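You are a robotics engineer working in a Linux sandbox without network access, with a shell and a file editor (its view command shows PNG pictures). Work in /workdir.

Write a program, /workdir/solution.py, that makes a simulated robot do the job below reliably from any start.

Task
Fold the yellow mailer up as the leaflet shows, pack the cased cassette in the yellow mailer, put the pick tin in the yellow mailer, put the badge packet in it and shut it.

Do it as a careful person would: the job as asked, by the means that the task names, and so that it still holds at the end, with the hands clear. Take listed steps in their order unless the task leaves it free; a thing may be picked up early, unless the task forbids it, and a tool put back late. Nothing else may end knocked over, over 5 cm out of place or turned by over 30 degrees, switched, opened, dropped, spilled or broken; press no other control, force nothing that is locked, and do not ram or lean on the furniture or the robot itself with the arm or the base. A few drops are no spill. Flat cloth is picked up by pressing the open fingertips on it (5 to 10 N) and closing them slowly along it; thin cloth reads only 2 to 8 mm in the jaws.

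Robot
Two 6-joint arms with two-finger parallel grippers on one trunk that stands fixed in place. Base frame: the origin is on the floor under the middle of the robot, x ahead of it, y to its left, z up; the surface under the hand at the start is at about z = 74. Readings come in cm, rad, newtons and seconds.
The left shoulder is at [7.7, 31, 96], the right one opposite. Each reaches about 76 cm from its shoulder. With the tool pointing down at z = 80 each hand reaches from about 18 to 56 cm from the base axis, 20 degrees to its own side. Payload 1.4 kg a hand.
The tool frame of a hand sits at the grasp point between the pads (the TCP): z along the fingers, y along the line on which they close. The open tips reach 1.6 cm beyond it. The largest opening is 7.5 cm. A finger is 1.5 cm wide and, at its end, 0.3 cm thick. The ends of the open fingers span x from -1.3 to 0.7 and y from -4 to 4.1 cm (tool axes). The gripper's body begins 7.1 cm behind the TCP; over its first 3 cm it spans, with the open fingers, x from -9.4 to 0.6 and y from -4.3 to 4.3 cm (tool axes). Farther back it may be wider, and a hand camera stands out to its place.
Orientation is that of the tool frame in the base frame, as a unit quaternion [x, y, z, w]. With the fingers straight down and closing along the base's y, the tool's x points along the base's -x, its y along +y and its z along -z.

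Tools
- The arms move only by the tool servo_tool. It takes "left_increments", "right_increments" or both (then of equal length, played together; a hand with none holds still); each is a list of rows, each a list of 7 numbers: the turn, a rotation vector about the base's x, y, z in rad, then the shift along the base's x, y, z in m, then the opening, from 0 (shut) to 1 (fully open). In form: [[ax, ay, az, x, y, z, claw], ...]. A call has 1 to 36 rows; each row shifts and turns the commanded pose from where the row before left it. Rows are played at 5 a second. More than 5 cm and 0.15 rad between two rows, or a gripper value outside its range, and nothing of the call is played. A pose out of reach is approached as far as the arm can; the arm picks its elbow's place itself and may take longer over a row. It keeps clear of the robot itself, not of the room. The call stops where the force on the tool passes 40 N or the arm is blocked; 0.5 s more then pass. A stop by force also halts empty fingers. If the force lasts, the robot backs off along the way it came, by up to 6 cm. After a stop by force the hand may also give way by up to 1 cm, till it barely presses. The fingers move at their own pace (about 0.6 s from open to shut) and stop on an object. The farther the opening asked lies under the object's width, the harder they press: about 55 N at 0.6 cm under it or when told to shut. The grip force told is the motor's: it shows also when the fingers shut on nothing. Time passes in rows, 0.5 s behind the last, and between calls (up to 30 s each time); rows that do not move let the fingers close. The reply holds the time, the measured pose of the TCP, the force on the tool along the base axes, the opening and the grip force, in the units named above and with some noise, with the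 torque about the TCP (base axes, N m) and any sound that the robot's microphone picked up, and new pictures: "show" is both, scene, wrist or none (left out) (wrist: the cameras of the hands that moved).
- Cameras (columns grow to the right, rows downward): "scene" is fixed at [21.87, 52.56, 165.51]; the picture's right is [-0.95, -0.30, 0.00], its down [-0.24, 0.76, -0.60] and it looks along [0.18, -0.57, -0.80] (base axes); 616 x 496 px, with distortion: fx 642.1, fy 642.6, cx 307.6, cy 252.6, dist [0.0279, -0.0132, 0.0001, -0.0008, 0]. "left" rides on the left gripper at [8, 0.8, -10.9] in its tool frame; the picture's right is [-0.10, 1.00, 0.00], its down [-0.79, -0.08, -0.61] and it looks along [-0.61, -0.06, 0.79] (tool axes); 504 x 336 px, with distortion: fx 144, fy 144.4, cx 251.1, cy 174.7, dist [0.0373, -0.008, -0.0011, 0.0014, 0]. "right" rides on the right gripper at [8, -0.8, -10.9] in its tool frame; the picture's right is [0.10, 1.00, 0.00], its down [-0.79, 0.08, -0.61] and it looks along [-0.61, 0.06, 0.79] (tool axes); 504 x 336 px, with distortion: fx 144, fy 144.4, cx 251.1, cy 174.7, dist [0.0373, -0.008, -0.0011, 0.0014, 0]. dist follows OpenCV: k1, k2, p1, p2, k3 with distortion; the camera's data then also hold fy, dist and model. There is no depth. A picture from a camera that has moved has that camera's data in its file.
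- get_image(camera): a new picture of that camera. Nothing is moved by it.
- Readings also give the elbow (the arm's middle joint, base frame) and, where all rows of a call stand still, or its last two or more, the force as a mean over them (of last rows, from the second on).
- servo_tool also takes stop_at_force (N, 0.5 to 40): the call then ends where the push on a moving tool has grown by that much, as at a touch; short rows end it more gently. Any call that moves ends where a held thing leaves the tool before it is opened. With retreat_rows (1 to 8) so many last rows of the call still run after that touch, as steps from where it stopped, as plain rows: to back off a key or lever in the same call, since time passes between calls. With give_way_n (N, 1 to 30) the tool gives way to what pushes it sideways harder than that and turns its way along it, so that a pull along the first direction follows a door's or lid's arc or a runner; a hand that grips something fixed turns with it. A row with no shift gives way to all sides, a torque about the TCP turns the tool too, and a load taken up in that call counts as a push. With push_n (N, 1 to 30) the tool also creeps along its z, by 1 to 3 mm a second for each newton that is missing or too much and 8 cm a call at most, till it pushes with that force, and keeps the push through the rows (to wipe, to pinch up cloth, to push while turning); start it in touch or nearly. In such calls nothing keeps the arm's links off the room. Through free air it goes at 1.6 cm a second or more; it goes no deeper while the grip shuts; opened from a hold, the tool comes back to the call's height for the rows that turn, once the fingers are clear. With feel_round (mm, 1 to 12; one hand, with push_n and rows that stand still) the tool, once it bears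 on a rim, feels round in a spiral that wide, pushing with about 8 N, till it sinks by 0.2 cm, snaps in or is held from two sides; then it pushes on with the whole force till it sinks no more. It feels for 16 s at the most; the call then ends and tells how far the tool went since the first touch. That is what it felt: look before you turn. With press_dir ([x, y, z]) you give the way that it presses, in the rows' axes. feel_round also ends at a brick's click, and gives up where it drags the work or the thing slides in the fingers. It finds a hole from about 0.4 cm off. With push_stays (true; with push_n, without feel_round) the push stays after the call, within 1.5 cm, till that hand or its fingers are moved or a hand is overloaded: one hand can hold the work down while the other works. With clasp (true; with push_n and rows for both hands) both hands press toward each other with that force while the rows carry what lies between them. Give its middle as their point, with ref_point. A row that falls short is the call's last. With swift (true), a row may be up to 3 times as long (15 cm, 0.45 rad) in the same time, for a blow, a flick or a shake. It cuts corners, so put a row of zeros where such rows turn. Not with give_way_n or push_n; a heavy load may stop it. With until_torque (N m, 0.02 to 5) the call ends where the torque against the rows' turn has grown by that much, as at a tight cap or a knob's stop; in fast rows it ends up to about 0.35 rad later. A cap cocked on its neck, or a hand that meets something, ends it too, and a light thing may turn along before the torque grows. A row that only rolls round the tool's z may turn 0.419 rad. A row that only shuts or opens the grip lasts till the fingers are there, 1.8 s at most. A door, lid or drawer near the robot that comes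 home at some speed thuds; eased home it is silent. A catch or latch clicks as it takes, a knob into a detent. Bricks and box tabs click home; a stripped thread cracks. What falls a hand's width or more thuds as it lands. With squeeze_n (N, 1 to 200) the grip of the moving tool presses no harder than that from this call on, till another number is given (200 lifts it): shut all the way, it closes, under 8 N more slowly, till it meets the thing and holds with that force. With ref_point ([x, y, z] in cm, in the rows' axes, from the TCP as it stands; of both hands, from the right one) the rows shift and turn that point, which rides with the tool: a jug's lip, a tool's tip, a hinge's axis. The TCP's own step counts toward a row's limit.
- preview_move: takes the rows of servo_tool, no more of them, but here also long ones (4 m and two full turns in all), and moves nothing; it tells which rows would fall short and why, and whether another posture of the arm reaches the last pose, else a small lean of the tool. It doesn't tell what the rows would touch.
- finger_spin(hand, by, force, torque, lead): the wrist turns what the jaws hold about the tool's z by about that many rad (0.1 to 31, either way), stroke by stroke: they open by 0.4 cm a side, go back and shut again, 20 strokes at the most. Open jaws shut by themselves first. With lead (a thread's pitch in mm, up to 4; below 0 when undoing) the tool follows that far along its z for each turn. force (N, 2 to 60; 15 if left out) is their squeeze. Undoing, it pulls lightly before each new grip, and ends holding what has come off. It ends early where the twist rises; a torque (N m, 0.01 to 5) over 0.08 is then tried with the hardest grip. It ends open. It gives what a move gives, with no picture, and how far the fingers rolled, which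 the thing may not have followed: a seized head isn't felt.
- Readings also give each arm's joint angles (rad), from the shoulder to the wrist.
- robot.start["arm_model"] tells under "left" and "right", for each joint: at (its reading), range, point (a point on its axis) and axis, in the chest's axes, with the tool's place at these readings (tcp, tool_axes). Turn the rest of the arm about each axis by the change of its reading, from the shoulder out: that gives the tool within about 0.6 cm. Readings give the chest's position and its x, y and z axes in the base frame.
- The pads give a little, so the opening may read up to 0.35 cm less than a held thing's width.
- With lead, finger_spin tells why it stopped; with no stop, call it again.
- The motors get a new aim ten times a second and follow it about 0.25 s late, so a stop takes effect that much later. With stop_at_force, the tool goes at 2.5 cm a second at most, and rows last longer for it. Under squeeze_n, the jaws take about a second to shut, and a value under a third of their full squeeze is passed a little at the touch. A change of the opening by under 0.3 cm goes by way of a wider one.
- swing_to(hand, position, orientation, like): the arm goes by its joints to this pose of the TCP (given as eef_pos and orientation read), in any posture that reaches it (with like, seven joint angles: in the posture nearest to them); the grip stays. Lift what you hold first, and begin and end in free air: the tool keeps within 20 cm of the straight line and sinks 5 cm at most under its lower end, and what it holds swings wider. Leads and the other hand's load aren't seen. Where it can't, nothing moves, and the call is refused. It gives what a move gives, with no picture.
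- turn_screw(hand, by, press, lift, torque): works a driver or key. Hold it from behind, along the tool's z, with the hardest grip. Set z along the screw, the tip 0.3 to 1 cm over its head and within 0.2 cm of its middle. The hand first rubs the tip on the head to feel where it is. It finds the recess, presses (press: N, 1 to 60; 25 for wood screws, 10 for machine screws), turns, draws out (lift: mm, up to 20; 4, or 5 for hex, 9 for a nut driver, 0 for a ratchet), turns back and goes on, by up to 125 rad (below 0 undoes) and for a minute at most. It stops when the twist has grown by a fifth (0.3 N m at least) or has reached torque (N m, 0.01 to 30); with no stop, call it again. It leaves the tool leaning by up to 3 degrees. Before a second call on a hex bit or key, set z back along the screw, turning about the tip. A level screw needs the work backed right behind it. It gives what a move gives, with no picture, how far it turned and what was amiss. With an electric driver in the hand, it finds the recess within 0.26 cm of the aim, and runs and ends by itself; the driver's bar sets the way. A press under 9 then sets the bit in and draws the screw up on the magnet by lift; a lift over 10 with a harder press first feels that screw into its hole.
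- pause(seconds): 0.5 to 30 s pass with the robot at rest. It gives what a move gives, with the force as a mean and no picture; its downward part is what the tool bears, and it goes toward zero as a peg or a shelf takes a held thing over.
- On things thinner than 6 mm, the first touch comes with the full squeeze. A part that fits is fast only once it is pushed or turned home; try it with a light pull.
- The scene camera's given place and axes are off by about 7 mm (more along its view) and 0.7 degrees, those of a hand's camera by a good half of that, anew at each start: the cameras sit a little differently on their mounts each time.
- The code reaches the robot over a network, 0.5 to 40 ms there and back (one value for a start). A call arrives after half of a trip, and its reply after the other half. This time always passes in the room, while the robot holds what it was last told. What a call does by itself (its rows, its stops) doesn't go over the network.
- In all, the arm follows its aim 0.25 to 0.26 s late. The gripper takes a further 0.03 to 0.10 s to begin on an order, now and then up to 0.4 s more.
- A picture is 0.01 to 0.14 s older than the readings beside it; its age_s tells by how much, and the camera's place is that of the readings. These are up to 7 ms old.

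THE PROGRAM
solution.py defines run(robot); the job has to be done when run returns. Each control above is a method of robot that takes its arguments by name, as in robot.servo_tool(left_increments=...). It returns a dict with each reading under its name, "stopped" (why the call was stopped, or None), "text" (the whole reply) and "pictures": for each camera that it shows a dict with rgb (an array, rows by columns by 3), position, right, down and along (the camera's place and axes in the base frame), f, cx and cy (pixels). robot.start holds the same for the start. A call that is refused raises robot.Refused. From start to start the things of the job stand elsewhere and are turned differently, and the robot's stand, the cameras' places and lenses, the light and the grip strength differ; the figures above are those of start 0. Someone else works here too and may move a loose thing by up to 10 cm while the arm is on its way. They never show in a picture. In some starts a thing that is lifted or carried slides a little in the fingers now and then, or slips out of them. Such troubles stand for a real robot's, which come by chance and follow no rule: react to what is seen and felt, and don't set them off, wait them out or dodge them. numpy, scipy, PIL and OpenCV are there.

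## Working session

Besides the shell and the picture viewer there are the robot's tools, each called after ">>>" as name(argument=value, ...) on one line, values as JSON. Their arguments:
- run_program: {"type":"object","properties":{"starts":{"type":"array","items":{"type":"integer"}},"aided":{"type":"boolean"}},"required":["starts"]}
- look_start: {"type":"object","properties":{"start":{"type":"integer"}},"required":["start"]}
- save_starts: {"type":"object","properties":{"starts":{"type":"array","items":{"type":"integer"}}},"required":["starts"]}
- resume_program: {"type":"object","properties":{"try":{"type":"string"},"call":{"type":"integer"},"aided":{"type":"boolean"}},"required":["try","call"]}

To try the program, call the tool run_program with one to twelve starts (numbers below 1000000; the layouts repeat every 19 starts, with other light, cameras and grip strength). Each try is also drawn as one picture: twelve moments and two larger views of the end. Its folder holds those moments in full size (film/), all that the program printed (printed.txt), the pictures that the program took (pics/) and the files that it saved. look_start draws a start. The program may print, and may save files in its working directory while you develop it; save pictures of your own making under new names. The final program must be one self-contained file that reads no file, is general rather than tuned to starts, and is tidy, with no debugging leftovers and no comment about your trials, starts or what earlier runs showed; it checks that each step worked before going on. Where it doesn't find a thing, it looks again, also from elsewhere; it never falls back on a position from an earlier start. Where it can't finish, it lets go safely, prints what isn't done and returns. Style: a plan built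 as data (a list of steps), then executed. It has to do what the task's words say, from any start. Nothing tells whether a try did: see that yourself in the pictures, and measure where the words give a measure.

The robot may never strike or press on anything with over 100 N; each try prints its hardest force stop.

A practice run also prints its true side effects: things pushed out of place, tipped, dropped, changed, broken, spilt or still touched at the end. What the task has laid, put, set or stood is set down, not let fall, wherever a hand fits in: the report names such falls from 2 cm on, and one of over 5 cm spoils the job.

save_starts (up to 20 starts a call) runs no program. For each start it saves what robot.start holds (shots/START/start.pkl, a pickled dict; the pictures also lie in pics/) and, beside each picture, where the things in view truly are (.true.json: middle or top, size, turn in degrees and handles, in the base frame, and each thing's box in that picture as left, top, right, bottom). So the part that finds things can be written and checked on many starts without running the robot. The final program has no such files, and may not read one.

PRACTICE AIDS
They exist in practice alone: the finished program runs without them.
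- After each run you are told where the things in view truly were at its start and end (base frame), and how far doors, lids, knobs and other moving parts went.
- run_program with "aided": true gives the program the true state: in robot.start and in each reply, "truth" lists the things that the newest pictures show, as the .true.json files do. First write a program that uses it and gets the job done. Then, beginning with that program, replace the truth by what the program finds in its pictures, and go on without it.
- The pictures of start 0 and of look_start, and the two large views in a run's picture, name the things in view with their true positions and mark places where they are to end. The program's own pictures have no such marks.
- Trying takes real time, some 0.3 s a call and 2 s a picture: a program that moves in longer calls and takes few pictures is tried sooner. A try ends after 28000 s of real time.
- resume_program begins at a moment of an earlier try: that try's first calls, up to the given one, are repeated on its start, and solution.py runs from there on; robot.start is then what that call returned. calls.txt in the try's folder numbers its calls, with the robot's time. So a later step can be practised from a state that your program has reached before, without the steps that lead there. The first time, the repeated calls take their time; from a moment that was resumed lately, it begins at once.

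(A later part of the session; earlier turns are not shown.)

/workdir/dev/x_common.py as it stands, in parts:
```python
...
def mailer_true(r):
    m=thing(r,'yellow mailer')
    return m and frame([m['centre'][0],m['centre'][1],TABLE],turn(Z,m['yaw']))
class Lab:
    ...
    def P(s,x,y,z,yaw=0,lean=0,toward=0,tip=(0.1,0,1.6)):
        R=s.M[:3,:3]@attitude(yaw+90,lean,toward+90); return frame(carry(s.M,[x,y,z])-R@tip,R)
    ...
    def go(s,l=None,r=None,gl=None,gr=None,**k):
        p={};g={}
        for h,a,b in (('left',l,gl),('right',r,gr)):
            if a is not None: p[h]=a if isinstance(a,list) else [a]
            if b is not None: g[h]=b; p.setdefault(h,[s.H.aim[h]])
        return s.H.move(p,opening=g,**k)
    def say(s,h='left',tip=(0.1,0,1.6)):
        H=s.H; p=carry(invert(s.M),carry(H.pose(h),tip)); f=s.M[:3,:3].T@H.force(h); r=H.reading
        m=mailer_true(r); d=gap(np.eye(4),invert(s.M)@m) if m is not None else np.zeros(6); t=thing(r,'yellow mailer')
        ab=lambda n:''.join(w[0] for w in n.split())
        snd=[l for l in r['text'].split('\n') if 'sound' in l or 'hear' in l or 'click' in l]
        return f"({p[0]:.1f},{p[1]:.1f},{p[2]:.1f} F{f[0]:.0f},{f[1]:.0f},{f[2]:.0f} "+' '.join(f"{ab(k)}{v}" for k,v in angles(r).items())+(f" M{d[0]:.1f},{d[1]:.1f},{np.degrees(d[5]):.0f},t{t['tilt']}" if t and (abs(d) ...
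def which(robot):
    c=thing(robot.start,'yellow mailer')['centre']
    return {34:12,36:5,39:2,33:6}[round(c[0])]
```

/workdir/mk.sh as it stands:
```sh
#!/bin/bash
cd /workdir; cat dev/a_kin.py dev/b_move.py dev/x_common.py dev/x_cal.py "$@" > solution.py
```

>>> run_program(starts=[12,5,2,6], aided=true)

```text
start 12: the program ran to its end; ended at 38 s after 30 calls; force stops 0; side effects: mailer is still touched; picture: runs/012_start12/film.png
truly, at the start (base frame, cm): yellow mailer middle [34.1, -0.6, 74.1], turned -107.0 degrees; cased cassette middle [41.4, -32.4, 77.4], turned -41.0 degrees; yellow mailer inside top [34.5, -0.8, 74.3], turned -107.0 degrees; pick tin middle [59.6, 20.8, 74.8], turned 5.0 degrees; badge packet middle [48.0, 32.3, 74.8], turned 97.0 degrees; yellow mailer right outer wall middle [30.2, -13.1, 74.1], turned to -0.0 degrees (shut 90.0, open 0.0); yellow mailer right wall top middle [29.1, -16.9, 74.1], turned to 0.0 degrees (shut 90.0, open 0.0); yellow mailer right inner wall middle [27.9, -20.6, 74.1], turned to 0.0 degrees (shut 90.0, open 0.0); yellow mailer right back ear middle [39.6, -14.6, 74.1], turned to 0.0 degrees (shut 90.0, open 0.0); yellow mailer right front ear middle [21.7, -9.0, 74.1], turned to -0.0 degrees (shut 90.0, open 0.0); yellow mailer back wall middle [43.2, -3.5, 74.1], turned to -0.0 degrees (shut 90.0, open 0.0); yellow mailer front wall middle [25.0, 2.2, 74.1], turned to -0.0 degrees (shut 90.0, open 0.0); red plug middle [24.4, 52.1, 74.6], turned 0.0 degrees; yellow plug middle [27.4, 51.8, 74.6], turned 0.0 degrees; blue plug middle [30.4, 47.7, 74.6], turned 0.0 degrees; yellow mailer right lid wing middle [48.9, -16.7, 74.1], turned to 0.0 degrees (shut 90.0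, open 0.0)
truly, at the end (base frame, cm): yellow mailer middle [34.2, -0.5, 74.1], turned -107.0 degrees; cased cassette middle [41.4, -32.4, 77.4], turned -41.0 degrees; yellow mailer inside top [34.6, -0.6, 74.3], turned -107.0 degrees; pick tin middle [59.6, 20.8, 74.8], turned 5.0 degrees; badge packet middle [48.0, 32.3, 74.8], turned 97.0 degrees; yellow mailer left back ear middle [46.7, 7.8, 74.2], turned to 0.0 degrees (shut 90.0, open 0.0); yellow mailer right outer wall middle [30.4, -12.9, 74.1], turned to 0.0 degrees (shut 90.0, open 0.0); yellow mailer back wall middle [43.4, -3.3, 74.1], turned to 0.0 degrees (shut 90.0, open 0.0); yellow mailer left wall top middle [39.3, 15.7, 74.2], turned to 1.2 degrees (shut 90.0, open 0.0); yellow mailer front wall middle [25.1, 2.3, 74.1], turned to 0.0 degrees (shut 90.0, open 0.0); yellow mailer left inner wall middle [40.4, 19.5, 74.4], turned to 1.1 degrees (shut 90.0, open 0.0); yellow mailer right back ear middle [39.8, -14.4, 74.2], turned to 0.0 degrees (shut 90.0, open 0.0); yellow mailer left outer wall middle [38.1, 11.9, 74.2], turned to 0.2 degrees (shut 90.0, open 0.0); yellow mailer right front ear middle [21.8, -8.8, 74.2], turned to 0.0 degrees (shut 90.0, open 0.0); yellow mailer right wall top middle [29.2, -16.7, 74.2], turned to -0.0 degrees (shut 90.0, open 0.0); yellow mailer left lid wing middle [55.5, 4.3, 74.2], turned to -0.0 degrees (shut 90.0, open 0.0)
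truly, parts that move: yellow mailer right outer wall turns from 90 (shut) to 0 (open) degrees: -0 at the start, -0 to -0 on the way, 0 at the end; yellow mailer right wall top turns from 90 (shut) to 0 (open) degrees: 0 at the start, 0 to 0 on the way, -0 at the end; yellow mailer right inner wall turns from 90 (shut) to 0 (open) degrees: 0 at the start, 0 to 0 on the way, -0 at the end; yellow mailer right back ear turns from 90 (shut) to 0 (open) degrees: 0 at the start, 0 to 0 on the way, 0 at the end; yellow mailer right front ear turns from 90 (shut) to 0 (open) degrees: -0 at the start, -0 to -0 on the way, 0 at the end; yellow mailer back wall turns from 90 (shut) to 0 (open) degrees: -0 at the start, -0 to -0 on the way, 0 at the end; yellow mailer front wall turns from 90 (shut) to 0 (open) degrees: -0 at the start, -0 to -0 on the way, 0 at the end; yellow mailer right lid wing turns from 90 (shut) to 0 (open) degrees: 0 at the start, 0 to 0 on the way, 0 at the end
shut 0 0 (-15.5,-9.0,0.3 F-1,-0,2 )
(-14.3,-9.0,0.3 F-4,-2,3 )(-14.3,-9.1,0.3 F-3,-1,0 )(-14.3,-9.0,0.5 F-3,1,-2 lfe2)(-14.2,-9.0,1.1 F-4,-0,-2 lfe7)(-14.0,-9.0,1.8 F-4,0,-2 lfe15)(-12.5,-9.1,2.7 F-1,-1,-1 lfe2)
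shut 0 15 (-25.6,0.2,0.5 F-0,0,4 )
(-24.3,0.4,0.5 F-4,2,1 )(-24.2,0.4,0.6 F-4,3,1 )(-24.2,0.3,0.9 F-2,-2,-1 low1)(-24.1,0.3,1.5 F-4,1,-2 liw1 lwt1 low2)(-22.6,-0.1,2.6 F-2,3,-1 liw1 lwt1 lfe2)(-22.0,-0.3,3.7 F-0,-2,0 liw1 lwt1 lfe2)
shut 0 30 (-15.8,9.1,0.6 F-1,0,2 lwt1 liw1)
(-14.2,9.3,0.6 F-4,3,1 lwt1 liw1)(-14.2,9.2,0.7 F-4,6,0 lwt1 liw1)(-14.1,9.1,0.7 F-2,-3,1 lwt1 liw1)(-13.3,9.0,1.2 F-1,3,-1 lwt1 liw1)(-13.1,8.8,1.8 F-1,1,-2 lwt1 liw1)(-12.5,8.7,2.6 F-0,1,-2 lwt1 liw1)

start 5: the program ran to its end; ended at 38 s after 30 calls; force stops 0; side effects: mailer is still touched; picture: runs/012_start5/film.png
truly, at the start (base frame, cm): yellow mailer middle [36.1, -8.6, 74.1], turned -93.0 degrees; cased cassette middle [34.6, -37.5, 77.4], turned -16.0 degrees; yellow mailer inside top [36.5, -8.6, 74.3], turned -93.0 degrees; pick tin middle [32.4, 27.2, 74.8], turned 105.0 degrees; badge packet middle [51.2, 19.6, 74.8], turned -42.0 degrees; yellow mailer left inner wall middle [37.1, 12.3, 74.1], turned to 0.0 degrees (shut 90.0, open 0.0); yellow mailer left wall top middle [36.9, 8.4, 74.1], turned to 0.0 degrees (shut 90.0, open 0.0); yellow mailer left front ear middle [27.2, 3.5, 74.1], turned to -0.0 degrees (shut 90.0, open 0.0); yellow mailer left outer wall middle [36.7, 4.4, 74.1], turned to -0.0 degrees (shut 90.0, open 0.0); yellow mailer right front ear middle [26.1, -19.8, 74.1], turned to -0.0 degrees (shut 90.0, open 0.0); yellow mailer front wall middle [26.6, -8.2, 74.1], turned to -0.0 degrees (shut 90.0, open 0.0); yellow mailer right outer wall middle [35.5, -21.6, 74.1], turned to -0.0 degrees (shut 90.0, open 0.0); yellow mailer left back ear middle [46.1, 2.6, 74.1], turned to 0.0 degrees (shut 90.0, open 0.0); yellow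 mailer right wall top middle [35.3, -25.6, 74.1], turned to 0.0 degrees (shut 90.0, open 0.0); yellow mailer right inner wall middle [35.1, -29.5, 74.1], turned to 0.0 degrees (shut 90.0, open 0.0); yellow mailer right back ear middle [44.9, -20.7, 74.1], turned to 0.0 degrees (shut 90.0, open 0.0)
truly, at the end (base frame, cm): yellow mailer middle [36.2, -8.5, 74.1], turned -93.0 degrees; cased cassette middle [34.6, -37.5, 77.4], turned -16.0 degrees; yellow mailer inside top [36.6, -8.6, 74.3], turned -93.0 degrees; pick tin middle [32.4, 27.2, 74.8], turned 105.0 degrees; badge packet middle [51.2, 19.6, 74.8], turned -42.0 degrees; yellow mailer right outer wall middle [35.5, -21.5, 74.1], turned to 0.0 degrees (shut 90.0, open 0.0); yellow mailer left back ear middle [46.1, 2.6, 74.2], turned to 0.0 degrees (shut 90.0, open 0.0); yellow mailer back wall middle [45.7, -9.0, 74.1], turned to 0.0 degrees (shut 90.0, open 0.0); yellow mailer front wall middle [26.7, -8.1, 74.2], turned to 0.0 degrees (shut 90.0, open 0.0); yellow mailer right back ear middle [45.0, -20.6, 74.2], turned to 0.0 degrees (shut 90.0, open 0.0); yellow mailer right front ear middle [26.2, -19.7, 74.2], turned to 0.0 degrees (shut 90.0, open 0.0); yellow mailer right wall top middle [35.4, -25.5, 74.2], turned to -0.0 degrees (shut 90.0, open 0.0); yellow mailer left outer wall middle [36.8, 4.4, 74.2], turned to 0.1 degrees (shut 90.0, open 0.0); yellow mailer left wall top middle [37.0, 8.4, 74.2], turned to -0.0 degrees (shut 90.0, open 0.0); yellow mailer left lid wing middle [55.6, 1.5, 74.2], turned to -0.0 degrees (shut 90.0, open 0.0); yellow mailer left inner wall middle [37.2, 12.3, 74.2], turned to -0.0 degrees (shut 90.0, open 0.0)
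truly, parts that move: yellow mailer left inner wall turns from 90 (shut) to 0 (open) degrees: 0 at the start, 0 to 0 on the way, -0 at the end; yellow mailer left wall top turns from 90 (shut) to 0 (open) degrees: 0 at the start, 0 to 0 on the way, -0 at the end; yellow mailer left front ear turns from 90 (shut) to 0 (open) degrees: -0 at the start, -0 to 2.6 on the way, 0.3 at the end; yellow mailer left outer wall turns from 90 (shut) to 0 (open) degrees: -0 at the start, -0 to 0.1 on the way, 0.1 at the end; yellow mailer right front ear turns from 90 (shut) to 0 (open) degrees: -0 at the start, -0 to -0 on the way, 0 at the end; yellow mailer front wall turns from 90 (shut) to 0 (open) degrees: -0 at the start, -0 to -0 on the way, 0 at the end; yellow mailer right outer wall turns from 90 (shut) to 0 (open) degrees: -0 at the start, -0 to -0 on the way, 0 at the end; yellow mailer left back ear turns from 90 (shut) to 0 (open) degrees: 0 at the start, 0 to 0 on the way, 0 at the end
open 0 6 (-15.4,-8.9,0.1 F0,1,1 )
(-14.2,-9.1,-0.0 F-3,-0,0 )(-14.1,-9.1,0.1 F-4,0,-2 lfe1)(-14.2,-9.1,0.3 F-1,1,-2 lfe3)(-13.8,-9.2,0.9 F2,3,-1 )(-13.1,-8.9,1.6 F-1,0,-0 )(-12.5,-8.9,2.6 F-1,-0,-1 )
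open 0 20 (-25.7,0.3,0.2 F0,1,0 )
(-24.0,-0.0,0.1 F-4,-5,3 )(-24.0,-0.2,0.2 F-3,-2,-0 )(-23.5,-0.3,0.7 F-1,5,-3 )(-23.1,-0.2,1.4 F-1,1,-1 )(-22.8,-0.2,2.2 F-0,-1,-1 )(-22.1,-0.1,3.4 F0,0,-1 )
open 0 35 (-15.6,9.2,0.3 F0,2,0 )
(-14.1,9.2,0.2 F-3,-2,2 )(-14.1,9.1,0.3 F-2,2,1 )(-14.1,9.0,0.2 F-4,-3,0 )(-13.9,8.8,0.5 F-2,1,-1 )(-13.1,8.9,1.4 F-1,-0,-0 )(-12.5,8.9,2.3 F1,-0,-2 )

start 2: the program ran to its end; ended at 30 s after 21 calls; force stops 0; side effects: mailer is still touched; picture: runs/012_start2/film.png
truly, at the start (base frame, cm): yellow mailer middle [39.2, -10.0, 74.1], turned -94.0 degrees; cased cassette middle [56.4, -41.2, 77.4], turned 9.0 degrees; yellow mailer inside top [39.6, -10.0, 74.3], turned -94.0 degrees; pick tin middle [47.0, 20.6, 74.8], turned 130.0 degrees; badge packet middle [68.9, 9.6, 74.8], turned -46.0 degrees; red plug middle [34.4, 37.1, 74.6], turned 0.0 degrees; yellow plug middle [37.4, 36.8, 74.6], turned 0.0 degrees; yellow mailer right front ear middle [28.9, -20.9, 74.1], turned to -0.0 degrees (shut 90.0, open 0.0); yellow mailer front wall middle [29.7, -9.3, 74.1], turned to -0.0 degrees (shut 90.0, open 0.0); blue plug middle [40.4, 32.7, 74.6], turned 0.0 degrees; yellow mailer right outer wall middle [38.2, -23.0, 74.1], turned to -0.0 degrees (shut 90.0, open 0.0); yellow mailer right wall top middle [37.9, -27.0, 74.1], turned to 0.0 degrees (shut 90.0, open 0.0); purple plug middle [43.4, 31.1, 74.6], turned 0.0 degrees; yellow mailer right inner wall middle [37.6, -30.9, 74.1], turned to 0.0 degrees (shut 90.0, open 0.0); yellow mailer left front ear middle [30.7, 2.3, 74.1], turned to -0.0 degrees (shut 90.0, open 0.0); yellow mailer right back ear middle [47.7, -22.3, 74.1], turned to 0.0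 degrees (shut 90.0, open 0.0)
truly, at the end (base frame, cm): yellow mailer middle [39.3, -10.0, 74.1], turned -94.0 degrees; cased cassette middle [56.4, -41.2, 77.4], turned 9.0 degrees; yellow mailer inside top [39.7, -10.0, 74.3], turned -94.0 degrees; pick tin middle [47.0, 20.6, 74.8], turned 130.0 degrees; badge packet middle [68.9, 9.6, 74.8], turned -46.0 degrees; yellow mailer right outer wall middle [38.3, -22.9, 74.1], turned to 0.0 degrees (shut 90.0, open 0.0); yellow mailer left inner wall middle [40.8, 10.9, 74.2], turned to -0.0 degrees (shut 90.0, open 0.0); yellow mailer back wall middle [48.8, -10.7, 74.1], turned to 0.0 degrees (shut 90.0, open 0.0); yellow mailer front wall middle [29.8, -9.3, 74.2], turned to 0.0 degrees (shut 90.0, open 0.0); yellow mailer left wall top middle [40.5, 7.0, 74.2], turned to -0.0 degrees (shut 90.0, open 0.0); yellow mailer right back ear middle [47.8, -22.3, 74.1], turned to 0.0 degrees (shut 90.0, open 0.0); yellow mailer right front ear middle [29.0, -20.9, 74.1], turned to 0.0 degrees (shut 90.0, open 0.0); yellow mailer right wall top middle [38.0, -26.9, 74.2], turned to -0.0 degrees (shut 90.0, open 0.0); yellow mailer left outer wall middle [40.2, 3.0, 74.2], turned to 0.0 degrees (shut 90.0, open 0.0); yellow mailer right inner wall middle [37.7, -30.8, 74.2], turned to -0.0 degrees (shut 90.0, open 0.0); purple plug middle [43.4, 31.1, 74.6], turned 0.0 degrees
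truly, parts that move: yellow mailer right front ear turns from 90 (shut) to 0 (open) degrees: -0 at the start, -0 to -0 on the way, 0 at the end; yellow mailer front wall turns from 90 (shut) to 0 (open) degrees: -0 at the start, -0 to -0 on the way, 0 at the end; yellow mailer right outer wall turns from 90 (shut) to 0 (open) degrees: -0 at the start, -0 to -0 on the way, 0 at the end; yellow mailer right wall top turns from 90 (shut) to 0 (open) degrees: 0 at the start, 0 to 0 on the way, -0 at the end; yellow mailer right inner wall turns from 90 (shut) to 0 (open) degrees: 0 at the start, 0 to 0 on the way, -0 at the end; yellow mailer left front ear turns from 90 (shut) to 0 (open) degrees: -0 at the start, -0 to 1.3 on the way, 1.2 at the end; yellow mailer right back ear turns from 90 (shut) to 0 (open) degrees: 0 at the start, 0 to 0 on the way, 0 at the end; yellow mailer left wall top turns from 90 (shut) to 0 (open) degrees: 0 at the start, 0 to 0 on the way, -0 at the end
edge -90 0 (-15.5,-9.0,0.1 F-1,-0,1 )
(-14.5,-9.3,-0.1 F-4,-2,2 )(-14.4,-9.3,0.1 F-3,1,-1 lfe1)(-14.2,-9.2,0.5 F-3,-1,0 lfe1)(-13.4,-9.1,1.1 F0,-0,-3 lfe1)(-12.8,-8.8,1.7 F-0,1,-1 lfe1)(-12.4,-8.8,2.7 F2,2,-1 lfe1)
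edge -90 -10 (-25.3,0.0,0.3 F-1,-1,0 )
(-24.2,-0.5,0.3 F-5,-4,0 lfe1)(-23.3,-0.2,0.5 F2,5,-2 lfe1)(-23.3,-0.1,0.7 F0,0,-1 lfe1)(-23.1,-0.1,1.4 F-1,-1,-1 lfe1)(-22.7,0.0,2.4 F-1,-0,-2 lfe1)(-22.0,-0.1,3.5 F-0,0,-1 lfe1)
the left hand cannot reach [44. 13. 82.] (array([ 0.57,  0.6

start 6: the program ran to its end; ended at 39 s after 30 calls; force stops 0; side effects: mailer is still touched; picture: runs/012_start6/film.png
truly, at the start (base frame, cm): yellow mailer middle [32.6, -3.9, 74.1], turned -103.0 degrees; cased cassette middle [50.3, -36.3, 77.4], turned -44.0 degrees; yellow mailer inside top [33.0, -3.9, 74.3], turned -103.0 degrees; pick tin middle [27.3, 22.3, 74.8], turned -118.0 degrees; badge packet middle [37.1, 27.4, 74.8], turned -1.0 degrees; yellow mailer right outer wall middle [29.5, -16.5, 74.1], turned to -0.0 degrees (shut 90.0, open 0.0); yellow mailer right wall top middle [28.6, -20.4, 74.1], turned to 0.0 degrees (shut 90.0, open 0.0); yellow mailer right back ear middle [39.0, -17.4, 74.1], turned to 0.0 degrees (shut 90.0, open 0.0); yellow mailer right front ear middle [20.7, -13.0, 74.1], turned to -0.0 degrees (shut 90.0, open 0.0); yellow mailer left front ear middle [26.1, 9.7, 74.1], turned to -0.0 degrees (shut 90.0, open 0.0); yellow mailer left wall top middle [36.5, 12.7, 74.1], turned to 0.0 degrees (shut 90.0, open 0.0); yellow mailer right inner wall middle [27.7, -24.2, 74.1], turned to 0.0 degrees (shut 90.0, open 0.0); yellow mailer left outer wall middle [35.6, 8.8, 74.1], turned to -0.0 degrees (shut 90.0, open 0.0); yellow mailer back wall middle [41.9, -6.1, 74.1], turned to -0.0 degrees (shut 90.0, open 0.0); yellow mailer left inner wall middle [37.4, 16.5, 74.1], turned to 0.0 degrees (shut 90.0, open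 0.0); yellow mailer front wall middle [23.3, -1.6, 74.1], turned to -0.0 degrees (shut 90.0, open 0.0)
truly, at the end (base frame, cm): yellow mailer middle [32.6, -3.8, 74.1], turned -104.0 degrees; cased cassette middle [50.3, -36.3, 77.4], turned -44.0 degrees; yellow mailer inside top [33.0, -3.9, 74.3], turned -104.0 degrees; pick tin middle [27.3, 22.3, 74.8], turned -118.0 degrees; badge packet middle [37.1, 27.4, 74.8], turned -1.0 degrees; yellow mailer right outer wall middle [29.6, -16.4, 74.1], turned to 0.0 degrees (shut 90.0, open 0.0); yellow mailer left back ear middle [44.5, 5.3, 74.3], turned to 3.8 degrees (shut 90.0, open 0.0); yellow mailer back wall middle [41.9, -6.0, 74.1], turned to 0.0 degrees (shut 90.0, open 0.0); yellow mailer front wall middle [23.4, -1.5, 74.1], turned to 0.0 degrees (shut 90.0, open 0.0); yellow mailer right back ear middle [39.1, -17.3, 74.2], turned to 0.0 degrees (shut 90.0, open 0.0); yellow mailer right front ear middle [20.8, -12.9, 74.2], turned to 0.0 degrees (shut 90.0, open 0.0); yellow mailer right wall top middle [28.6, -20.3, 74.2], turned to -0.0 degrees (shut 90.0, open 0.0); yellow mailer left outer wall middle [35.7, 8.9, 74.2], turned to 0.0 degrees (shut 90.0, open 0.0); yellow mailer left wall top middle [36.6, 12.7, 74.2], turned to -0.0 degrees (shut 90.0, open 0.0); yellow mailer left lid wing middle [53.6, 2.4, 74.2], turned to -0.0 degrees (shut 90.0, open 0.0); yellow mailer left inner wall middle [37.6, 16.6, 74.2], turned to -0.0 degrees (shut 90.0, open 0.0)
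truly, parts that move: yellow mailer right outer wall turns from 90 (shut) to 0 (open) degrees: -0 at the start, -0 to -0 on the way, 0 at the end; yellow mailer right wall top turns from 90 (shut) to 0 (open) degrees: 0 at the start, 0 to 0 on the way, -0 at the end; yellow mailer right back ear turns from 90 (shut) to 0 (open) degrees: 0 at the start, 0 to 0 on the way, 0 at the end; yellow mailer right front ear turns from 90 (shut) to 0 (open) degrees: -0 at the start, -0 to -0 on the way, 0 at the end; yellow mailer left front ear turns from 90 (shut) to 0 (open) degrees: -0 at the start, -0 to -0 on the way, 0 at the end; yellow mailer left wall top turns from 90 (shut) to 0 (open) degrees: 0 at the start, 0 to 0 on the way, -0 at the end; yellow mailer right inner wall turns from 90 (shut) to 0 (open) degrees: 0 at the start, 0 to 0 on the way, -0 at the end; yellow mailer left outer wall turns from 90 (shut) to 0 (open) degrees: -0 at the start, -0 to -0 on the way, 0 at the end
shut 0 -10 (-15.5,-8.9,0.3 F-0,1,1 )
(-13.2,-8.9,0.1 F-0,2,-0 )(-13.2,-9.1,0.2 F-0,-0,-1 )(-13.2,-9.1,0.6 F-1,-0,1 )(-13.1,-9.2,1.2 F0,1,-1 )(-12.8,-9.1,1.9 F-1,0,-1 )(-12.3,-9.1,2.7 F-0,1,-2 )
shut 0 42 (-25.6,0.0,0.5 F-1,-0,1 )
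(-23.9,0.2,0.4 F-6,1,2 )(-23.9,0.0,0.5 F-4,4,-1 )(-23.0,-0.2,1.0 F-1,1,-1 )(-22.9,-0.1,1.8 F-3,6,-3 )(-22.6,-0.1,2.7 F-1,2,-1 )(-21.9,-0.1,3.9 F-1,1,-1 )
open 0 48 (-15.9,9.0,0.5 F0,-4,2 )
(-14.2,9.1,0.2 F-3,2,2 )(-14.3,9.1,0.2 F-3,3,-1 )(-14.2,9.0,0.4 F-4,6,-2 lbe2)(-14.2,9.1,0.8 F-5,9,-3 lbe5)(-14.1,9.1,1.4 F-3,4,-2 lbe12)(-13.8,9.1,2.2 F-5,-0,-2 lbe21)
```

```bash
cd /workdir; cat > dev/x5.py <<'E'
def run(robot):
    n=which(robot); L=Lab(robot,n); P=L.P; go=L.go; H=L.H
    tip=(0.05,3.75,1.6); tip0=(0.05,0,1.6)
    S=lambda t=tip:L.say(tip=t)
    rad=np.radians
    hx,hl=(15.6,42) if n in (5,6) else (4,30)
    go(P(-18,-5,8,0,50,-90),P(hx,0,8,90,hl,90),1,1)
    go(r=P(hx,0,0.2,90,hl,90))
    go(r=[H.aim['right']],rest=3,push_n=16,push_stays=True,press_dir=[0,0,-1])
    L.M=mailer_true(H.reading)
    Q=lambda x,y,z,lean=58,t=tip,yaw=0,tw=-90:P(x,y,z,yaw,lean,tw,t)
    def lift(ex,y,ln,top=40):
        go(l=[Q(-ex-1.5,y,4),Q(-ex-1.2,y,0.05)],step=2,rest=1); o=S()
        go(l=Q(-ex+1.3,y,0.05),step=0.5); o+=S()
        go(l=[Q(-ex+1.3+ln*(1-np.cos(rad(a))),y,0.25+ln*np.sin(rad(a))) for a in range(10,top+1,10)],step=0.5); o+=S()
        go(l=[Q(-ex-2,y,0.25+ln*np.sin(rad(top))-0.5),Q(-ex-1.5,y,0.2)],step=1.5,show='both'); o+=S(); print('lift',o)
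    if n in (5,6):
        g=-1 if n==5 else 1; s=5.0 if n==5 else 4.2
        lift(14.35,g*(5.9+s-0.6),5.35)
        go(l=Q(-9.6,g*(5.9+s),0.2),step=1); print('in',S())
        W=lambda a,x,lean,t=tip,off=0.6:Q(x,g*(5.9+s*np.cos(rad(a))+off*np.sin(rad(a))),0.25+s*np.sin(rad(a)),lean,t)
        go(l=W(15,-9,58),step=0.7); print(15,S())
        go(l=W(30,-7.5,58),step=0.7,show='both'); print(30,S())
        go(l=W(45,-7,55,tip0),gl=0,step=1.3); print(45,S(tip0))
        for a in (60,90,120,150,165,175):
            go(l=W(a,-6.5,50,tip0),step=1,show='both' if a in(90,175) else None); print(a,S(tip0))
        go(l=W(182,-6.5,50,tip0),step=1); print(182,S(tip0))
        for a in (150,120,90,60):
            go(l=W(a,-6.5,50,tip0),step=1); print(a,S(tip0))
        go(l=W(60,-18,50,tip0),show='both'); print(S(tip0))
    else:
        lift(24.25,0,7.2)
        if n==12:
            go(l=Q(-20,0,0.2),step=1); print('in',S())
            go(l=Q(-16,0,0.2),step=1); print('in',S())
            go(l=Q(-15,0,1.5,58,tip0),gl=0,step=1); print('in',S(tip0))
            W=lambda a,lean:Q(-9.32-5.5*np.cos(rad(a))-0.3*np.sin(rad(a)),0,0.25+5.5*np.sin(rad(a)),lean,tip0)
            for a in (30,60,90,110):
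                go(l=W(a,58),step=1,show='both' if a==90 else None); print(a,S(tip0))
            go(l=[W(60,58),Q(-28,0,3,58,tip0)],step=2,show='both'); print(S(tip0))
        else:
            go(l=Q(-22,0,0.2),step=1); print('in',S())
            W=lambda a,lean,t=tip0:Q(-17-5*np.cos(rad(a))-0.3*np.sin(rad(a)),0,0.4+5*np.sin(rad(a)),lean,t)
            go(l=W(35,58),gl=0,step=1); print(35,S(tip0))
            for a in (60,90,120,150,170,180):
                go(l=W(a,55),step=1,show='both' if a in(90,180) else None); print(a,S(tip0))
            go(l=[W(a,55) for a in (150,120,90,60)]+[Q(-28,0,3,58,tip0)],step=2,show='both'); print(S(tip0))
E
./mk.sh dev/x5.py
```

```text
(no output)
```

>>> run_program(starts=[12,5,2,6], aided=true)

```text
start 12: the program crashed; ended at 24 s after 14 calls; force stops 2, the hardest at 40 N; side effects: mailer is still touched; picture: runs/013_start12/film.png
truly, at the start (base frame, cm): yellow mailer middle [34.1, -0.6, 74.1], turned -107.0 degrees; cased cassette middle [41.4, -32.4, 77.4], turned -41.0 degrees; yellow mailer inside top [34.5, -0.8, 74.3], turned -107.0 degrees; pick tin middle [59.6, 20.8, 74.8], turned 5.0 degrees; badge packet middle [48.0, 32.3, 74.8], turned 97.0 degrees; yellow mailer right outer wall middle [30.2, -13.1, 74.1], turned to -0.0 degrees (shut 90.0, open 0.0); yellow mailer right wall top middle [29.1, -16.9, 74.1], turned to 0.0 degrees (shut 90.0, open 0.0); yellow mailer right inner wall middle [27.9, -20.6, 74.1], turned to 0.0 degrees (shut 90.0, open 0.0); yellow mailer right back ear middle [39.6, -14.6, 74.1], turned to 0.0 degrees (shut 90.0, open 0.0); yellow mailer right front ear middle [21.7, -9.0, 74.1], turned to -0.0 degrees (shut 90.0, open 0.0); yellow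 mailer back wall middle [43.2, -3.5, 74.1], turned to -0.0 degrees (shut 90.0, open 0.0); yellow mailer front wall middle [25.0, 2.2, 74.1], turned to -0.0 degrees (shut 90.0, open 0.0); red plug middle [24.4, 52.1, 74.6], turned 0.0 degrees; yellow plug middle [27.4, 51.8, 74.6], turned 0.0 degrees; blue plug middle [30.4, 47.7, 74.6], turned 0.0 degrees; yellow mailer right lid wing middle [48.9, -16.7, 74.1], turned to 0.0 degrees (shut 90.0, open 0.0)
truly, at the end (base frame, cm): yellow mailer middle [34.4, -0.8, 74.1], turned -107.0 degrees; cased cassette middle [41.4, -32.4, 77.4], turned -41.0 degrees; yellow mailer inside top [34.8, -0.9, 74.3], turned -107.0 degrees; pick tin middle [59.6, 20.8, 74.8], turned 5.0 degrees; badge packet middle [48.0, 32.3, 74.8], turned 97.0 degrees; yellow mailer left outer wall middle [38.3, 11.6, 74.1], turned to -0.0 degrees (shut 90.0, open 0.0); yellow mailer right outer wall middle [30.5, -13.2, 74.2], turned to 0.0 degrees (shut 90.0, open 0.0); yellow mailer left wall top middle [39.5, 15.4, 74.1], turned to 0.0 degrees (shut 90.0, open 0.0); yellow mailer back wall middle [43.5, -3.7, 74.1], turned to -0.0 degrees (shut 90.0, open 0.0); yellow mailer front wall middle [25.3, 2.0, 74.2], turned to 0.2 degrees (shut 90.0, open 0.0); yellow mailer left front ear middle [28.9, 13.1, 74.2], turned to 0.0 degrees (shut 90.0, open 0.0); yellow mailer left back ear middle [46.9, 7.5, 74.2], turned to 0.1 degrees (shut 90.0, open 0.0); yellow mailer right back ear middle [39.9, -14.7, 74.2], turned to 0.1 degrees (shut 90.0, open 0.0); yellow mailer right front ear middle [21.9, -9.1, 74.2], turned to 0.1 degrees (shut 90.0, open 0.0); yellow mailer right wall top middle [29.3, -17.0, 74.2], turned to -0.0 degrees (shut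 90.0, open 0.0); yellow mailer left inner wall middle [40.6, 19.2, 74.2], turned to 0.0 degrees (shut 90.0, open 0.0)
truly, parts that move: yellow mailer right outer wall turns from 90 (shut) to 0 (open) degrees: -0 at the start, -0 to 0.1 on the way, 0 at the end; yellow mailer right wall top turns from 90 (shut) to 0 (open) degrees: 0 at the start, 0 to 0 on the way, -0 at the end; yellow mailer right inner wall turns from 90 (shut) to 0 (open) degrees: 0 at the start, 0 to 0 on the way, -0 at the end; yellow mailer right back ear turns from 90 (shut) to 0 (open) degrees: 0 at the start, 0 to 0.1 on the way, 0.1 at the end; yellow mailer right front ear turns from 90 (shut) to 0 (open) degrees: -0 at the start, -0 to 0.1 on the way, 0.1 at the end; yellow mailer back wall turns from 90 (shut) to 0 (open) degrees: -0 at the start, -0 to -0 on the way, -0 at the end; yellow mailer front wall turns from 90 (shut) to 0 (open) degrees: -0 at the start, -0 to 0.2 on the way, 0.2 at the end; yellow mailer right lid wing turns from 90 (shut) to 0 (open) degrees: 0 at the start, 0 to 0 on the way, 0 at the end
lift (-25.6,-0.3,0.7 F1,-3,3 )(-24.5,0.0,0.6 F-6,2,3  M-0.2,0.2,0,t0)(-23.5,0.0,4.3 F-4,-3,2 liw14 lwt14 M-0.2,0.2,0,t0)(-26.0,-0.2,0.6 F0,-2,3  M-0.2,0.2,0,t0)
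in (-24.3,0.2,0.7 F-17,4,4  M-0.2,0.1,0,t0)
in (-24.5,0.2,0.9 F1,1,0  M0.1,0.2,0,t0 STOP)
in (-14.6,0.1,1.4 F1,-2,1  M0.2,0.3,0,t0)
30 (-13.8,0.0,2.5 F-3,4,-2  M0.2,0.3,0,t0)
60 (-11.8,-0.0,4.6 F-1,2,-2  M0.2,0.3,0,t0)
90 (-9.2,0.1,5.3 F-2,3,-1  M0.2,0.3,0,t0)
110 (-7.3,0.0,4.9 F-3,5,-3  M0.2,0.3,0,t0)
Traceback (most recent call last):
  File "solution.py", line 318, in run
    go(l=[W(60,58),Q(-28,0,3,58,tip0)],step=2,show='both'); print(S(tip0))
    ~~^^^^^^^^^^^^^^^^^^^^^^^^^^^^^^^^^^^^^^^^^^^^^^^^^^^^
  File "solution.py", line 268, in go
    return s.H.move(p,opening=g,**k)
           ~~~~~~~~^^^^^^^^^^^^^^^^^
  File "solution.py", line 235, in move
    raise Trouble(f"the {side} hand cannot reach {pose[:3, 3].round()} {self.arm[side].solve(pose)}")
<run_path>.Trouble: the left hand cannot reach [43. 27. 78.] (array([-0.22,  1.36,  0.86,  1.61,  0.71, -0.82]), np.float64(-0.07666390919375421))

start 5: the program ran to its end; ended at 31 s after 23 calls; force stops 0; side effects: mailer front is still touched; mailer left front ear is still touched; mailer right inner is still touched; order tape is still touched; picture: runs/013_start5/film.png
truly, at the start (base frame, cm): yellow mailer middle [36.1, -8.6, 74.1], turned -93.0 degrees; cased cassette middle [34.6, -37.5, 77.4], turned -16.0 degrees; yellow mailer inside top [36.5, -8.6, 74.3], turned -93.0 degrees; pick tin middle [32.4, 27.2, 74.8], turned 105.0 degrees; badge packet middle [51.2, 19.6, 74.8], turned -42.0 degrees; yellow mailer left inner wall middle [37.1, 12.3, 74.1], turned to 0.0 degrees (shut 90.0, open 0.0); yellow mailer left wall top middle [36.9, 8.4, 74.1], turned to 0.0 degrees (shut 90.0, open 0.0); yellow mailer left front ear middle [27.2, 3.5, 74.1], turned to -0.0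 degrees (shut 90.0, open 0.0); yellow mailer left outer wall middle [36.7, 4.4, 74.1], turned to -0.0 degrees (shut 90.0, open 0.0); yellow mailer right front ear middle [26.1, -19.8, 74.1], turned to -0.0 degrees (shut 90.0, open 0.0); yellow mailer front wall middle [26.6, -8.2, 74.1], turned to -0.0 degrees (shut 90.0, open 0.0); yellow mailer right outer wall middle [35.5, -21.6, 74.1], turned to -0.0 degrees (shut 90.0, open 0.0); yellow mailer left back ear middle [46.1, 2.6, 74.1], turned to 0.0 degrees (shut 90.0, open 0.0); yellow mailer right wall top middle [35.3, -25.6, 74.1], turned to 0.0 degrees (shut 90.0, open 0.0); yellow mailer right inner wall middle [35.1, -29.5, 74.1], turned to 0.0 degrees (shut 90.0, open 0.0); yellow mailer right back ear middle [44.9, -20.7, 74.1], turned to 0.0 degrees (shut 90.0, open 0.0)
truly, at the end (base frame, cm): yellow mailer middle [37.9, 0.2, 76.9], turned -97.0 degrees; cased cassette middle [35.2, -28.1, 75.0], turned -16.0 degrees; yellow mailer inside top [38.2, 0.2, 77.1], turned -97.0 degrees; pick tin middle [32.4, 27.2, 74.8], turned 105.0 degrees; badge packet middle [51.2, 19.6, 74.8], turned -42.0 degrees; yellow mailer left front ear middle [29.9, 12.3, 80.0], turned to 25.5 degrees (shut 90.0, open 0.0); yellow mailer right inner wall middle [35.3, -20.3, 74.2], turned to 4.3 degrees (shut 90.0, open 0.0); yellow mailer right wall top middle [35.8, -16.4, 74.2], turned to 3.6 degrees (shut 90.0, open 0.0); yellow mailer right outer wall middle [36.3, -12.5, 74.8], turned to 1.9 degrees (shut 90.0, open 0.0); yellow mailer front wall middle [28.4, 1.4, 76.9], turned to -0.6 degrees (shut 90.0, open 0.0); yellow mailer left outer wall middle [39.4, 13.0, 79.2], turned to -0.9 degrees (shut 90.0, open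 0.0); yellow mailer right back ear middle [45.8, -12.3, 74.9], turned to 0.9 degrees (shut 90.0, open 0.0); yellow mailer left inner wall middle [40.4, 20.7, 80.4], turned to 0.0 degrees (shut 90.0, open 0.0); yellow mailer right front ear middle [27.1, -9.9, 74.9], turned to 0.8 degrees (shut 90.0, open 0.0); yellow mailer left back ear middle [48.6, 10.5, 78.9], turned to 0.0 degrees (shut 90.0, open 0.0); yellow mailer right lid wing middle [55.3, -12.7, 74.8], turned to 1.4 degrees (shut 90.0, open 0.0)
truly, parts that move: yellow mailer left inner wall turns from 90 (shut) to 0 (open) degrees: 0 at the start, 0 to 0 on the way, 0 at the end; yellow mailer left wall top turns from 90 (shut) to 0 (open) degrees: 0 at the start, 0 to 0 on the way, 0 at the end; yellow mailer left front ear turns from 90 (shut) to 0 (open) degrees: -0 at the start, -0 to 39.4 on the way, 25.5 at the end; yellow mailer left outer wall turns from 90 (shut) to 0 (open) degrees: -0 at the start, -0.9 to 0.1 on the way, -0.9 at the end; yellow mailer right front ear turns from 90 (shut) to 0 (open) degrees: -0 at the start, -0 to 10.2 on the way, 0.8 at the end; yellow mailer front wall turns from 90 (shut) to 0 (open) degrees: -0 at the start, -0.6 to 11.8 on the way, -0.6 at the end; yellow mailer right outer wall turns from 90 (shut) to 0 (open) degrees: -0 at the start, -0.1 to 11 on the way, 1.9 at the end; yellow mailer left back ear turns from 90 (shut) to 0 (open) degrees: 0 at the start, 0 to 0 on the way, 0 at the end
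lift (-15.6,-10.3,0.2 F-1,1,-1 rwt1)(-14.2,-10.4,0.2 F-13,-1,8 rwt1)(-13.5,-10.9,2.4 F-8,-0,-0 rwt1 lfe24)(-16.1,-10.3,0.3 F-0,-1,2 rwt1 lfe6)
in (-11.4,-10.9,0.1 F-1,-1,3 rwt1 lfe15 row1 rbe1 rfe1)
15 (-11.3,-10.9,0.2 F-2,1,-2 rwt1 lfe15 row1 rbe1 rfe1)
30 (-9.9,-10.8,1.3 F-2,1,-1 rwt2 lfe19 row3 rbe3 fw1 rfe2 M0.0,-0.1,1,t4)
45 (-8.9,-10.1,2.8 F1,-1,0 lfe26 rwt3 row5 rbe3 rfe3 M0.1,0.0,0,t7)
60 (-8.8,-10.0,3.2 F-1,-2,-1 lfe32 rwt4 row5 fw3 rbe3 rfe3 M-0.0,0.1,0,t8)
90 (-9.2,-9.1,3.5 F-4,-7,2 lfe33 rwt4 row5 fw5 rbe4 rfe3 M-0.1,0.7,-2,t8)
120 (-9.6,-7.9,2.5 F-5,-10,3 lfe36 rwt1 row6 riw-1 rbe5 fw7 rfe5 M-0.2,1.5,-4,t6)
150 (-9.4,-6.3,0.8 F-6,-11,5 lfe39 rfe1 rbe1 fw7 M0.5,2.6,-6,t1)
165 (-9.4,-6.1,0.7 F-8,-12,8 lfe38 rfe1 rbe1 fw9 M0.6,2.7,-6,t0)
175 (-9.3,-6.1,0.7 F-11,-15,13 lfe36 rfe1 rbe1 fw10 M0.7,2.7,-6,t0)
182 (-9.2,-6.1,0.8 F-11,-14,13 lfe35 rfe1 rbe1 fw12 M0.7,2.7,-6,t0)
150 (-9.2,-6.1,1.0 F-3,-3,-4 lfe38 rfe1 rbe1 fw8 M0.7,2.7,-6,t0)
120 (-9.1,-6.3,2.8 F-2,0,-2 lfe32 row7 rfe7 rbe7 fw5 bw1 M0.8,2.7,-6,t7)
90 (-8.6,-7.2,3.8 F1,5,-4 lfe28 row11 rfe10 rbe10 fw3 bw2 M0.7,2.3,-4,t11)
60 (-8.5,-8.4,3.4 F0,1,-1 lfe30 row10 rfe9 rbe9 fw1 bw2 M0.4,1.6,-2,t10)
(-18.3,-8.3,4.5 F8,5,-5 lfe26 riw4 rwt4 row2 low-1 rbe1 rfe1 M-8.8,1.2,-4,t10)

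start 2: the program ran to its end; ended at 26 s after 16 calls; force stops 0; side effects: mailer is still touched; picture: runs/013_start2/film.png
truly, at the start (base frame, cm): yellow mailer middle [39.2, -10.0, 74.1], turned -94.0 degrees; cased cassette middle [56.4, -41.2, 77.4], turned 9.0 degrees; yellow mailer inside top [39.6, -10.0, 74.3], turned -94.0 degrees; pick tin middle [47.0, 20.6, 74.8], turned 130.0 degrees; badge packet middle [68.9, 9.6, 74.8], turned -46.0 degrees; red plug middle [34.4, 37.1, 74.6], turned 0.0 degrees; yellow plug middle [37.4, 36.8, 74.6], turned 0.0 degrees; yellow mailer right front ear middle [28.9, -20.9, 74.1], turned to -0.0 degrees (shut 90.0, open 0.0); yellow mailer front wall middle [29.7, -9.3, 74.1], turned to -0.0 degrees (shut 90.0, open 0.0); blue plug middle [40.4, 32.7, 74.6], turned 0.0 degrees; yellow mailer right outer wall middle [38.2, -23.0, 74.1], turned to -0.0 degrees (shut 90.0, open 0.0); yellow mailer right wall top middle [37.9, -27.0, 74.1], turned to 0.0 degrees (shut 90.0, open 0.0); purple plug middle [43.4, 31.1, 74.6], turned 0.0 degrees; yellow mailer right inner wall middle [37.6, -30.9, 74.1], turned to 0.0 degrees (shut 90.0, open 0.0); yellow mailer left front ear middle [30.7, 2.3, 74.1], turned to -0.0 degrees (shut 90.0, open 0.0); yellow mailer right back ear middle [47.7, -22.3, 74.1], turned to 0.0 degrees (shut 90.0, open 0.0)
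truly, at the end (base frame, cm): yellow mailer middle [39.3, -10.0, 74.1], turned -94.0 degrees; cased cassette middle [56.4, -41.2, 77.4], turned 9.0 degrees; yellow mailer inside top [39.7, -10.0, 74.3], turned -94.0 degrees; pick tin middle [47.5, 16.0, 74.8], turned 144.0 degrees; badge packet middle [68.9, 9.6, 74.8], turned -46.0 degrees; yellow mailer right outer wall middle [38.3, -22.9, 74.1], turned to 0.0 degrees (shut 90.0, open 0.0); yellow mailer left inner wall middle [40.8, 10.9, 74.2], turned to -0.0 degrees (shut 90.0, open 0.0); yellow mailer back wall middle [48.8, -10.7, 74.1], turned to 0.0 degrees (shut 90.0, open 0.0); yellow mailer front wall middle [29.8, -9.2, 74.2], turned to 0.0 degrees (shut 90.0, open 0.0); yellow mailer right back ear middle [47.8, -22.3, 74.2], turned to 0.0 degrees (shut 90.0, open 0.0); yellow mailer right front ear middle [29.0, -20.9, 74.2], turned to 0.0 degrees (shut 90.0, open 0.0); purple plug middle [43.4, 31.1, 74.6], turned 0.0 degrees; yellow mailer right wall top middle [38.0, -26.9, 74.2], turned to -0.0 degrees (shut 90.0, open 0.0); yellow mailer left wall top middle [40.5, 7.0, 74.2], turned to -0.0 degrees (shut 90.0, open 0.0); blue plug middle [40.4, 32.7, 74.6], turned 0.0 degrees; yellow mailer right inner wall middle [37.7, -30.8, 74.2], turned to -0.0 degrees (shut 90.0, open 0.0)
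truly, parts that move: yellow mailer right front ear turns from 90 (shut) to 0 (open) degrees: -0 at the start, -0 to -0 on the way, 0 at the end; yellow mailer front wall turns from 90 (shut) to 0 (open) degrees: -0 at the start, -0 to -0 on the way, 0 at the end; yellow mailer right outer wall turns from 90 (shut) to 0 (open) degrees: -0 at the start, -0 to -0 on the way, 0 at the end; yellow mailer right wall top turns from 90 (shut) to 0 (open) degrees: 0 at the start, 0 to 0 on the way, -0 at the end; yellow mailer right inner wall turns from 90 (shut) to 0 (open) degrees: 0 at the start, 0 to 0 on the way, -0 at the end; yellow mailer left front ear turns from 90 (shut) to 0 (open) degrees: -0 at the start, -0 to -0 on the way, -0 at the end; yellow mailer right back ear turns from 90 (shut) to 0 (open) degrees: 0 at the start, 0 to 0 on the way, 0 at the end; yellow mailer left inner wall turns from 90 (shut) to 0 (open) degrees: 0 at the start, 0 to 0 on the way, -0 at the end
lift (-25.4,-0.1,0.7 F0,-1,2 )(-23.0,0.4,0.6 F-2,2,3 )(-21.1,-0.1,4.6 F-0,1,-0 )(-25.7,0.2,1.0 F-1,-1,3 )
in (-21.9,0.4,0.8 F-1,2,1 )
35 (-21.1,0.0,3.4 F1,-2,1 )
60 (-19.7,-0.1,4.4 F-0,2,-1 )
90 (-17.3,0.0,5.2 F-0,3,-2 )
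120 (-14.8,0.1,5.0 F-1,-3,1 )
150 (-12.8,0.1,3.1 F-2,-3,1 )
170 (-12.1,-0.1,1.5 F-0,-1,0 )
180 (-12.1,0.1,0.6 F-0,-4,4 )
(-28.0,-0.1,3.1 F2,-3,1 )

start 6: the program ran to its end; ended at 32 s after 23 calls; force stops 0; side effects: mailer back is still touched; mailer left back ear is still touched; mailer right inner is still touched; mailer left dust is still touched; picture: runs/013_start6/film.png
truly, at the start (base frame, cm): yellow mailer middle [32.6, -3.9, 74.1], turned -103.0 degrees; cased cassette middle [50.3, -36.3, 77.4], turned -44.0 degrees; yellow mailer inside top [33.0, -3.9, 74.3], turned -103.0 degrees; pick tin middle [27.3, 22.3, 74.8], turned -118.0 degrees; badge packet middle [37.1, 27.4, 74.8], turned -1.0 degrees; yellow mailer right outer wall middle [29.5, -16.5, 74.1], turned to -0.0 degrees (shut 90.0, open 0.0); yellow mailer right wall top middle [28.6, -20.4, 74.1], turned to 0.0 degrees (shut 90.0, open 0.0); yellow mailer right back ear middle [39.0, -17.4, 74.1], turned to 0.0 degrees (shut 90.0, open 0.0); yellow mailer right front ear middle [20.7, -13.0, 74.1], turned to -0.0 degrees (shut 90.0, open 0.0); yellow mailer left front ear middle [26.1, 9.7, 74.1], turned to -0.0 degrees (shut 90.0, open 0.0); yellow mailer left wall top middle [36.5, 12.7, 74.1], turned to 0.0 degrees (shut 90.0, open 0.0); yellow mailer right inner wall middle [27.7, -24.2, 74.1], turned to 0.0 degrees (shut 90.0, open 0.0); yellow mailer left outer wall middle [35.6, 8.8, 74.1], turned to -0.0 degrees (shut 90.0, open 0.0); yellow mailer back wall middle [41.9, -6.1, 74.1], turned to -0.0 degrees (shut 90.0, open 0.0); yellow mailer left inner wall middle [37.4, 16.5, 74.1], turned to 0.0 degrees (shut 90.0, open 0.0); yellow mailer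 front wall middle [23.3, -1.6, 74.1], turned to -0.0 degrees (shut 90.0, open 0.0)
truly, at the end (base frame, cm): yellow mailer middle [33.8, 3.8, 77.7], turned -103.0 degrees; cased cassette middle [50.3, -36.3, 77.4], turned -44.0 degrees; yellow mailer inside top [34.2, 3.7, 77.9], turned -103.0 degrees; pick tin middle [27.3, 22.3, 74.8], turned -118.0 degrees; badge packet middle [37.1, 27.4, 74.8], turned -1.0 degrees; yellow mailer left back ear middle [45.3, 12.1, 82.1], turned to 21.1 degrees (shut 90.0, open 0.0); yellow mailer right inner wall middle [29.2, -16.1, 74.1], turned to 3.0 degrees (shut 90.0, open 0.0); yellow mailer right wall top middle [30.1, -12.3, 74.2], turned to 2.9 degrees (shut 90.0, open 0.0); yellow mailer left lid wing middle [54.6, 9.8, 80.8], turned to -7.7 degrees (shut 90.0, open 0.0); yellow mailer right outer wall middle [31.0, -8.4, 74.6], turned to 11.6 degrees (shut 90.0, open 0.0); yellow mailer back wall middle [43.1, 1.7, 77.7], turned to -0.1 degrees (shut 90.0, open 0.0); yellow mailer left outer wall middle [36.6, 15.9, 81.6], turned to -0.8 degrees (shut 90.0, open 0.0); yellow mailer left wall top middle [37.4, 19.6, 82.7], turned to -0.0 degrees (shut 90.0, open 0.0); yellow mailer right back ear middle [40.5, -9.2, 74.6], turned to 8.2 degrees (shut 90.0, open 0.0); yellow mailer lid middle [52.2, -0.5, 77.9], turned to 1.6 degrees (shut 90.0, open 0.0); yellow mailer left inner wall middle [38.3, 23.3, 83.8], turned to -0.0 degrees (shut 90.0, open 0.0)
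truly, parts that move: yellow mailer right outer wall turns from 90 (shut) to 0 (open) degrees: -0 at the start, -0.1 to 19.9 on the way, 11.6 at the end; yellow mailer right wall top turns from 90 (shut) to 0 (open) degrees: 0 at the start, 0 to 2.9 on the way, 2.9 at the end; yellow mailer right back ear turns from 90 (shut) to 0 (open) degrees: 0 at the start, 0 to 18.2 on the way, 8.2 at the end; yellow mailer right front ear turns from 90 (shut) to 0 (open) degrees: -0 at the start, -0 to 18.7 on the way, 17.7 at the end; yellow mailer left front ear turns from 90 (shut) to 0 (open) degrees: -0 at the start, -0 to -0 on the way, -0 at the end; yellow mailer left wall top turns from 90 (shut) to 0 (open) degrees: 0 at the start, 0 to 0 on the way, -0 at the end; yellow mailer right inner wall turns from 90 (shut) to 0 (open) degrees: 0 at the start, 0 to 3 on the way, 3 at the end; yellow mailer left outer wall turns from 90 (shut) to 0 (open) degrees: -0 at the start, -0.8 to -0 on the way, -0.8 at the end
lift (-15.7,9.8,0.5 F-1,3,0 rwt1)(-14.2,9.9,0.2 F-4,2,2 rwt1)(-13.3,10.0,3.1 F-5,1,-0 rwt1 lbe30)(-16.1,9.6,0.4 F-0,-4,2 rwt1 lbe9)
in (-10.6,10.5,0.2 F-1,-5,1 rwt1 lbe22)
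15 (-9.4,10.0,0.4 F-2,10,-4 rwt1 lbe28)
30 (-8.9,10.0,0.9 F-3,3,-3 row3 rwt1 lbe28 rbe2 rfe2 l-1 M-0.0,0.1,0,t3)
45 (-7.0,9.8,4.2 F-3,1,2 lbe25 row14 rwt1 rbe13 bw1 low-1 rfe13 l1 M0.3,0.2,0,t14)
60 (-6.7,9.5,5.3 F-2,-8,4 lbe24 row18 rwt1 rbe17 bw3 low-1 rfe17 l1 M0.4,-0.0,0,t18)
90 (-6.8,8.6,6.0 F-4,8,1 lbe22 row20 rwt1 rbe18 bw5 low-1 rfe19 l1 M0.4,-0.5,2,t20)
120 (-7.0,7.7,6.1 F-3,14,1 lbe22 row20 rwt1 rbe18 bw7 low-1 rfe19 l1 M0.6,-1.1,4,t20)
150 (-7.4,6.9,5.3 F-7,8,7 lbe25 row17 rwt1 rbe16 bw8 low-1 rfe16 M0.6,-1.6,5,t17)
165 (-7.5,6.6,4.7 F-5,7,5 lbe28 row15 rwt1 rbe13 bw9 low-1 rfe14 M0.5,-1.7,6,t15)
175 (-7.6,6.5,4.1 F-8,5,6 lbe30 row13 rwt1 rbe12 bw9 low-1 rfe12 M0.6,-1.8,6,t13)
182 (-7.8,6.4,3.5 F-7,4,6 lbe32 row11 rwt1 rbe10 bw9 low-1 rfe10 M0.5,-1.8,6,t11)
150 (-7.7,6.3,4.3 F-5,6,2 lbe30 row13 rwt1 rbe12 bw7 low-1 rfe13 M0.6,-1.9,7,t13)
120 (-7.1,6.8,5.7 F-3,-2,2 lbe24 row19 rwt1 rbe17 llw-4 bw5 low-1 rfe18 M0.8,-1.7,6,t19)
90 (-6.8,7.7,5.8 F-2,-3,2 lbe23 row20 rwt1 rbe18 llw-4 bw3 low-1 rfe18 M0.9,-1.2,4,t20)
60 (-6.5,8.7,5.4 F-3,-6,3 lbe23 row19 rwt1 rbe18 llw-5 low-1 rfe18 M1.0,-0.7,2,t19)
(-15.1,8.5,5.8 F8,-3,0 lbe21 riw3 rwt3 llw-8 row12 low-1 rbe8 l2 M-7.2,-0.9,1,t17)
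```

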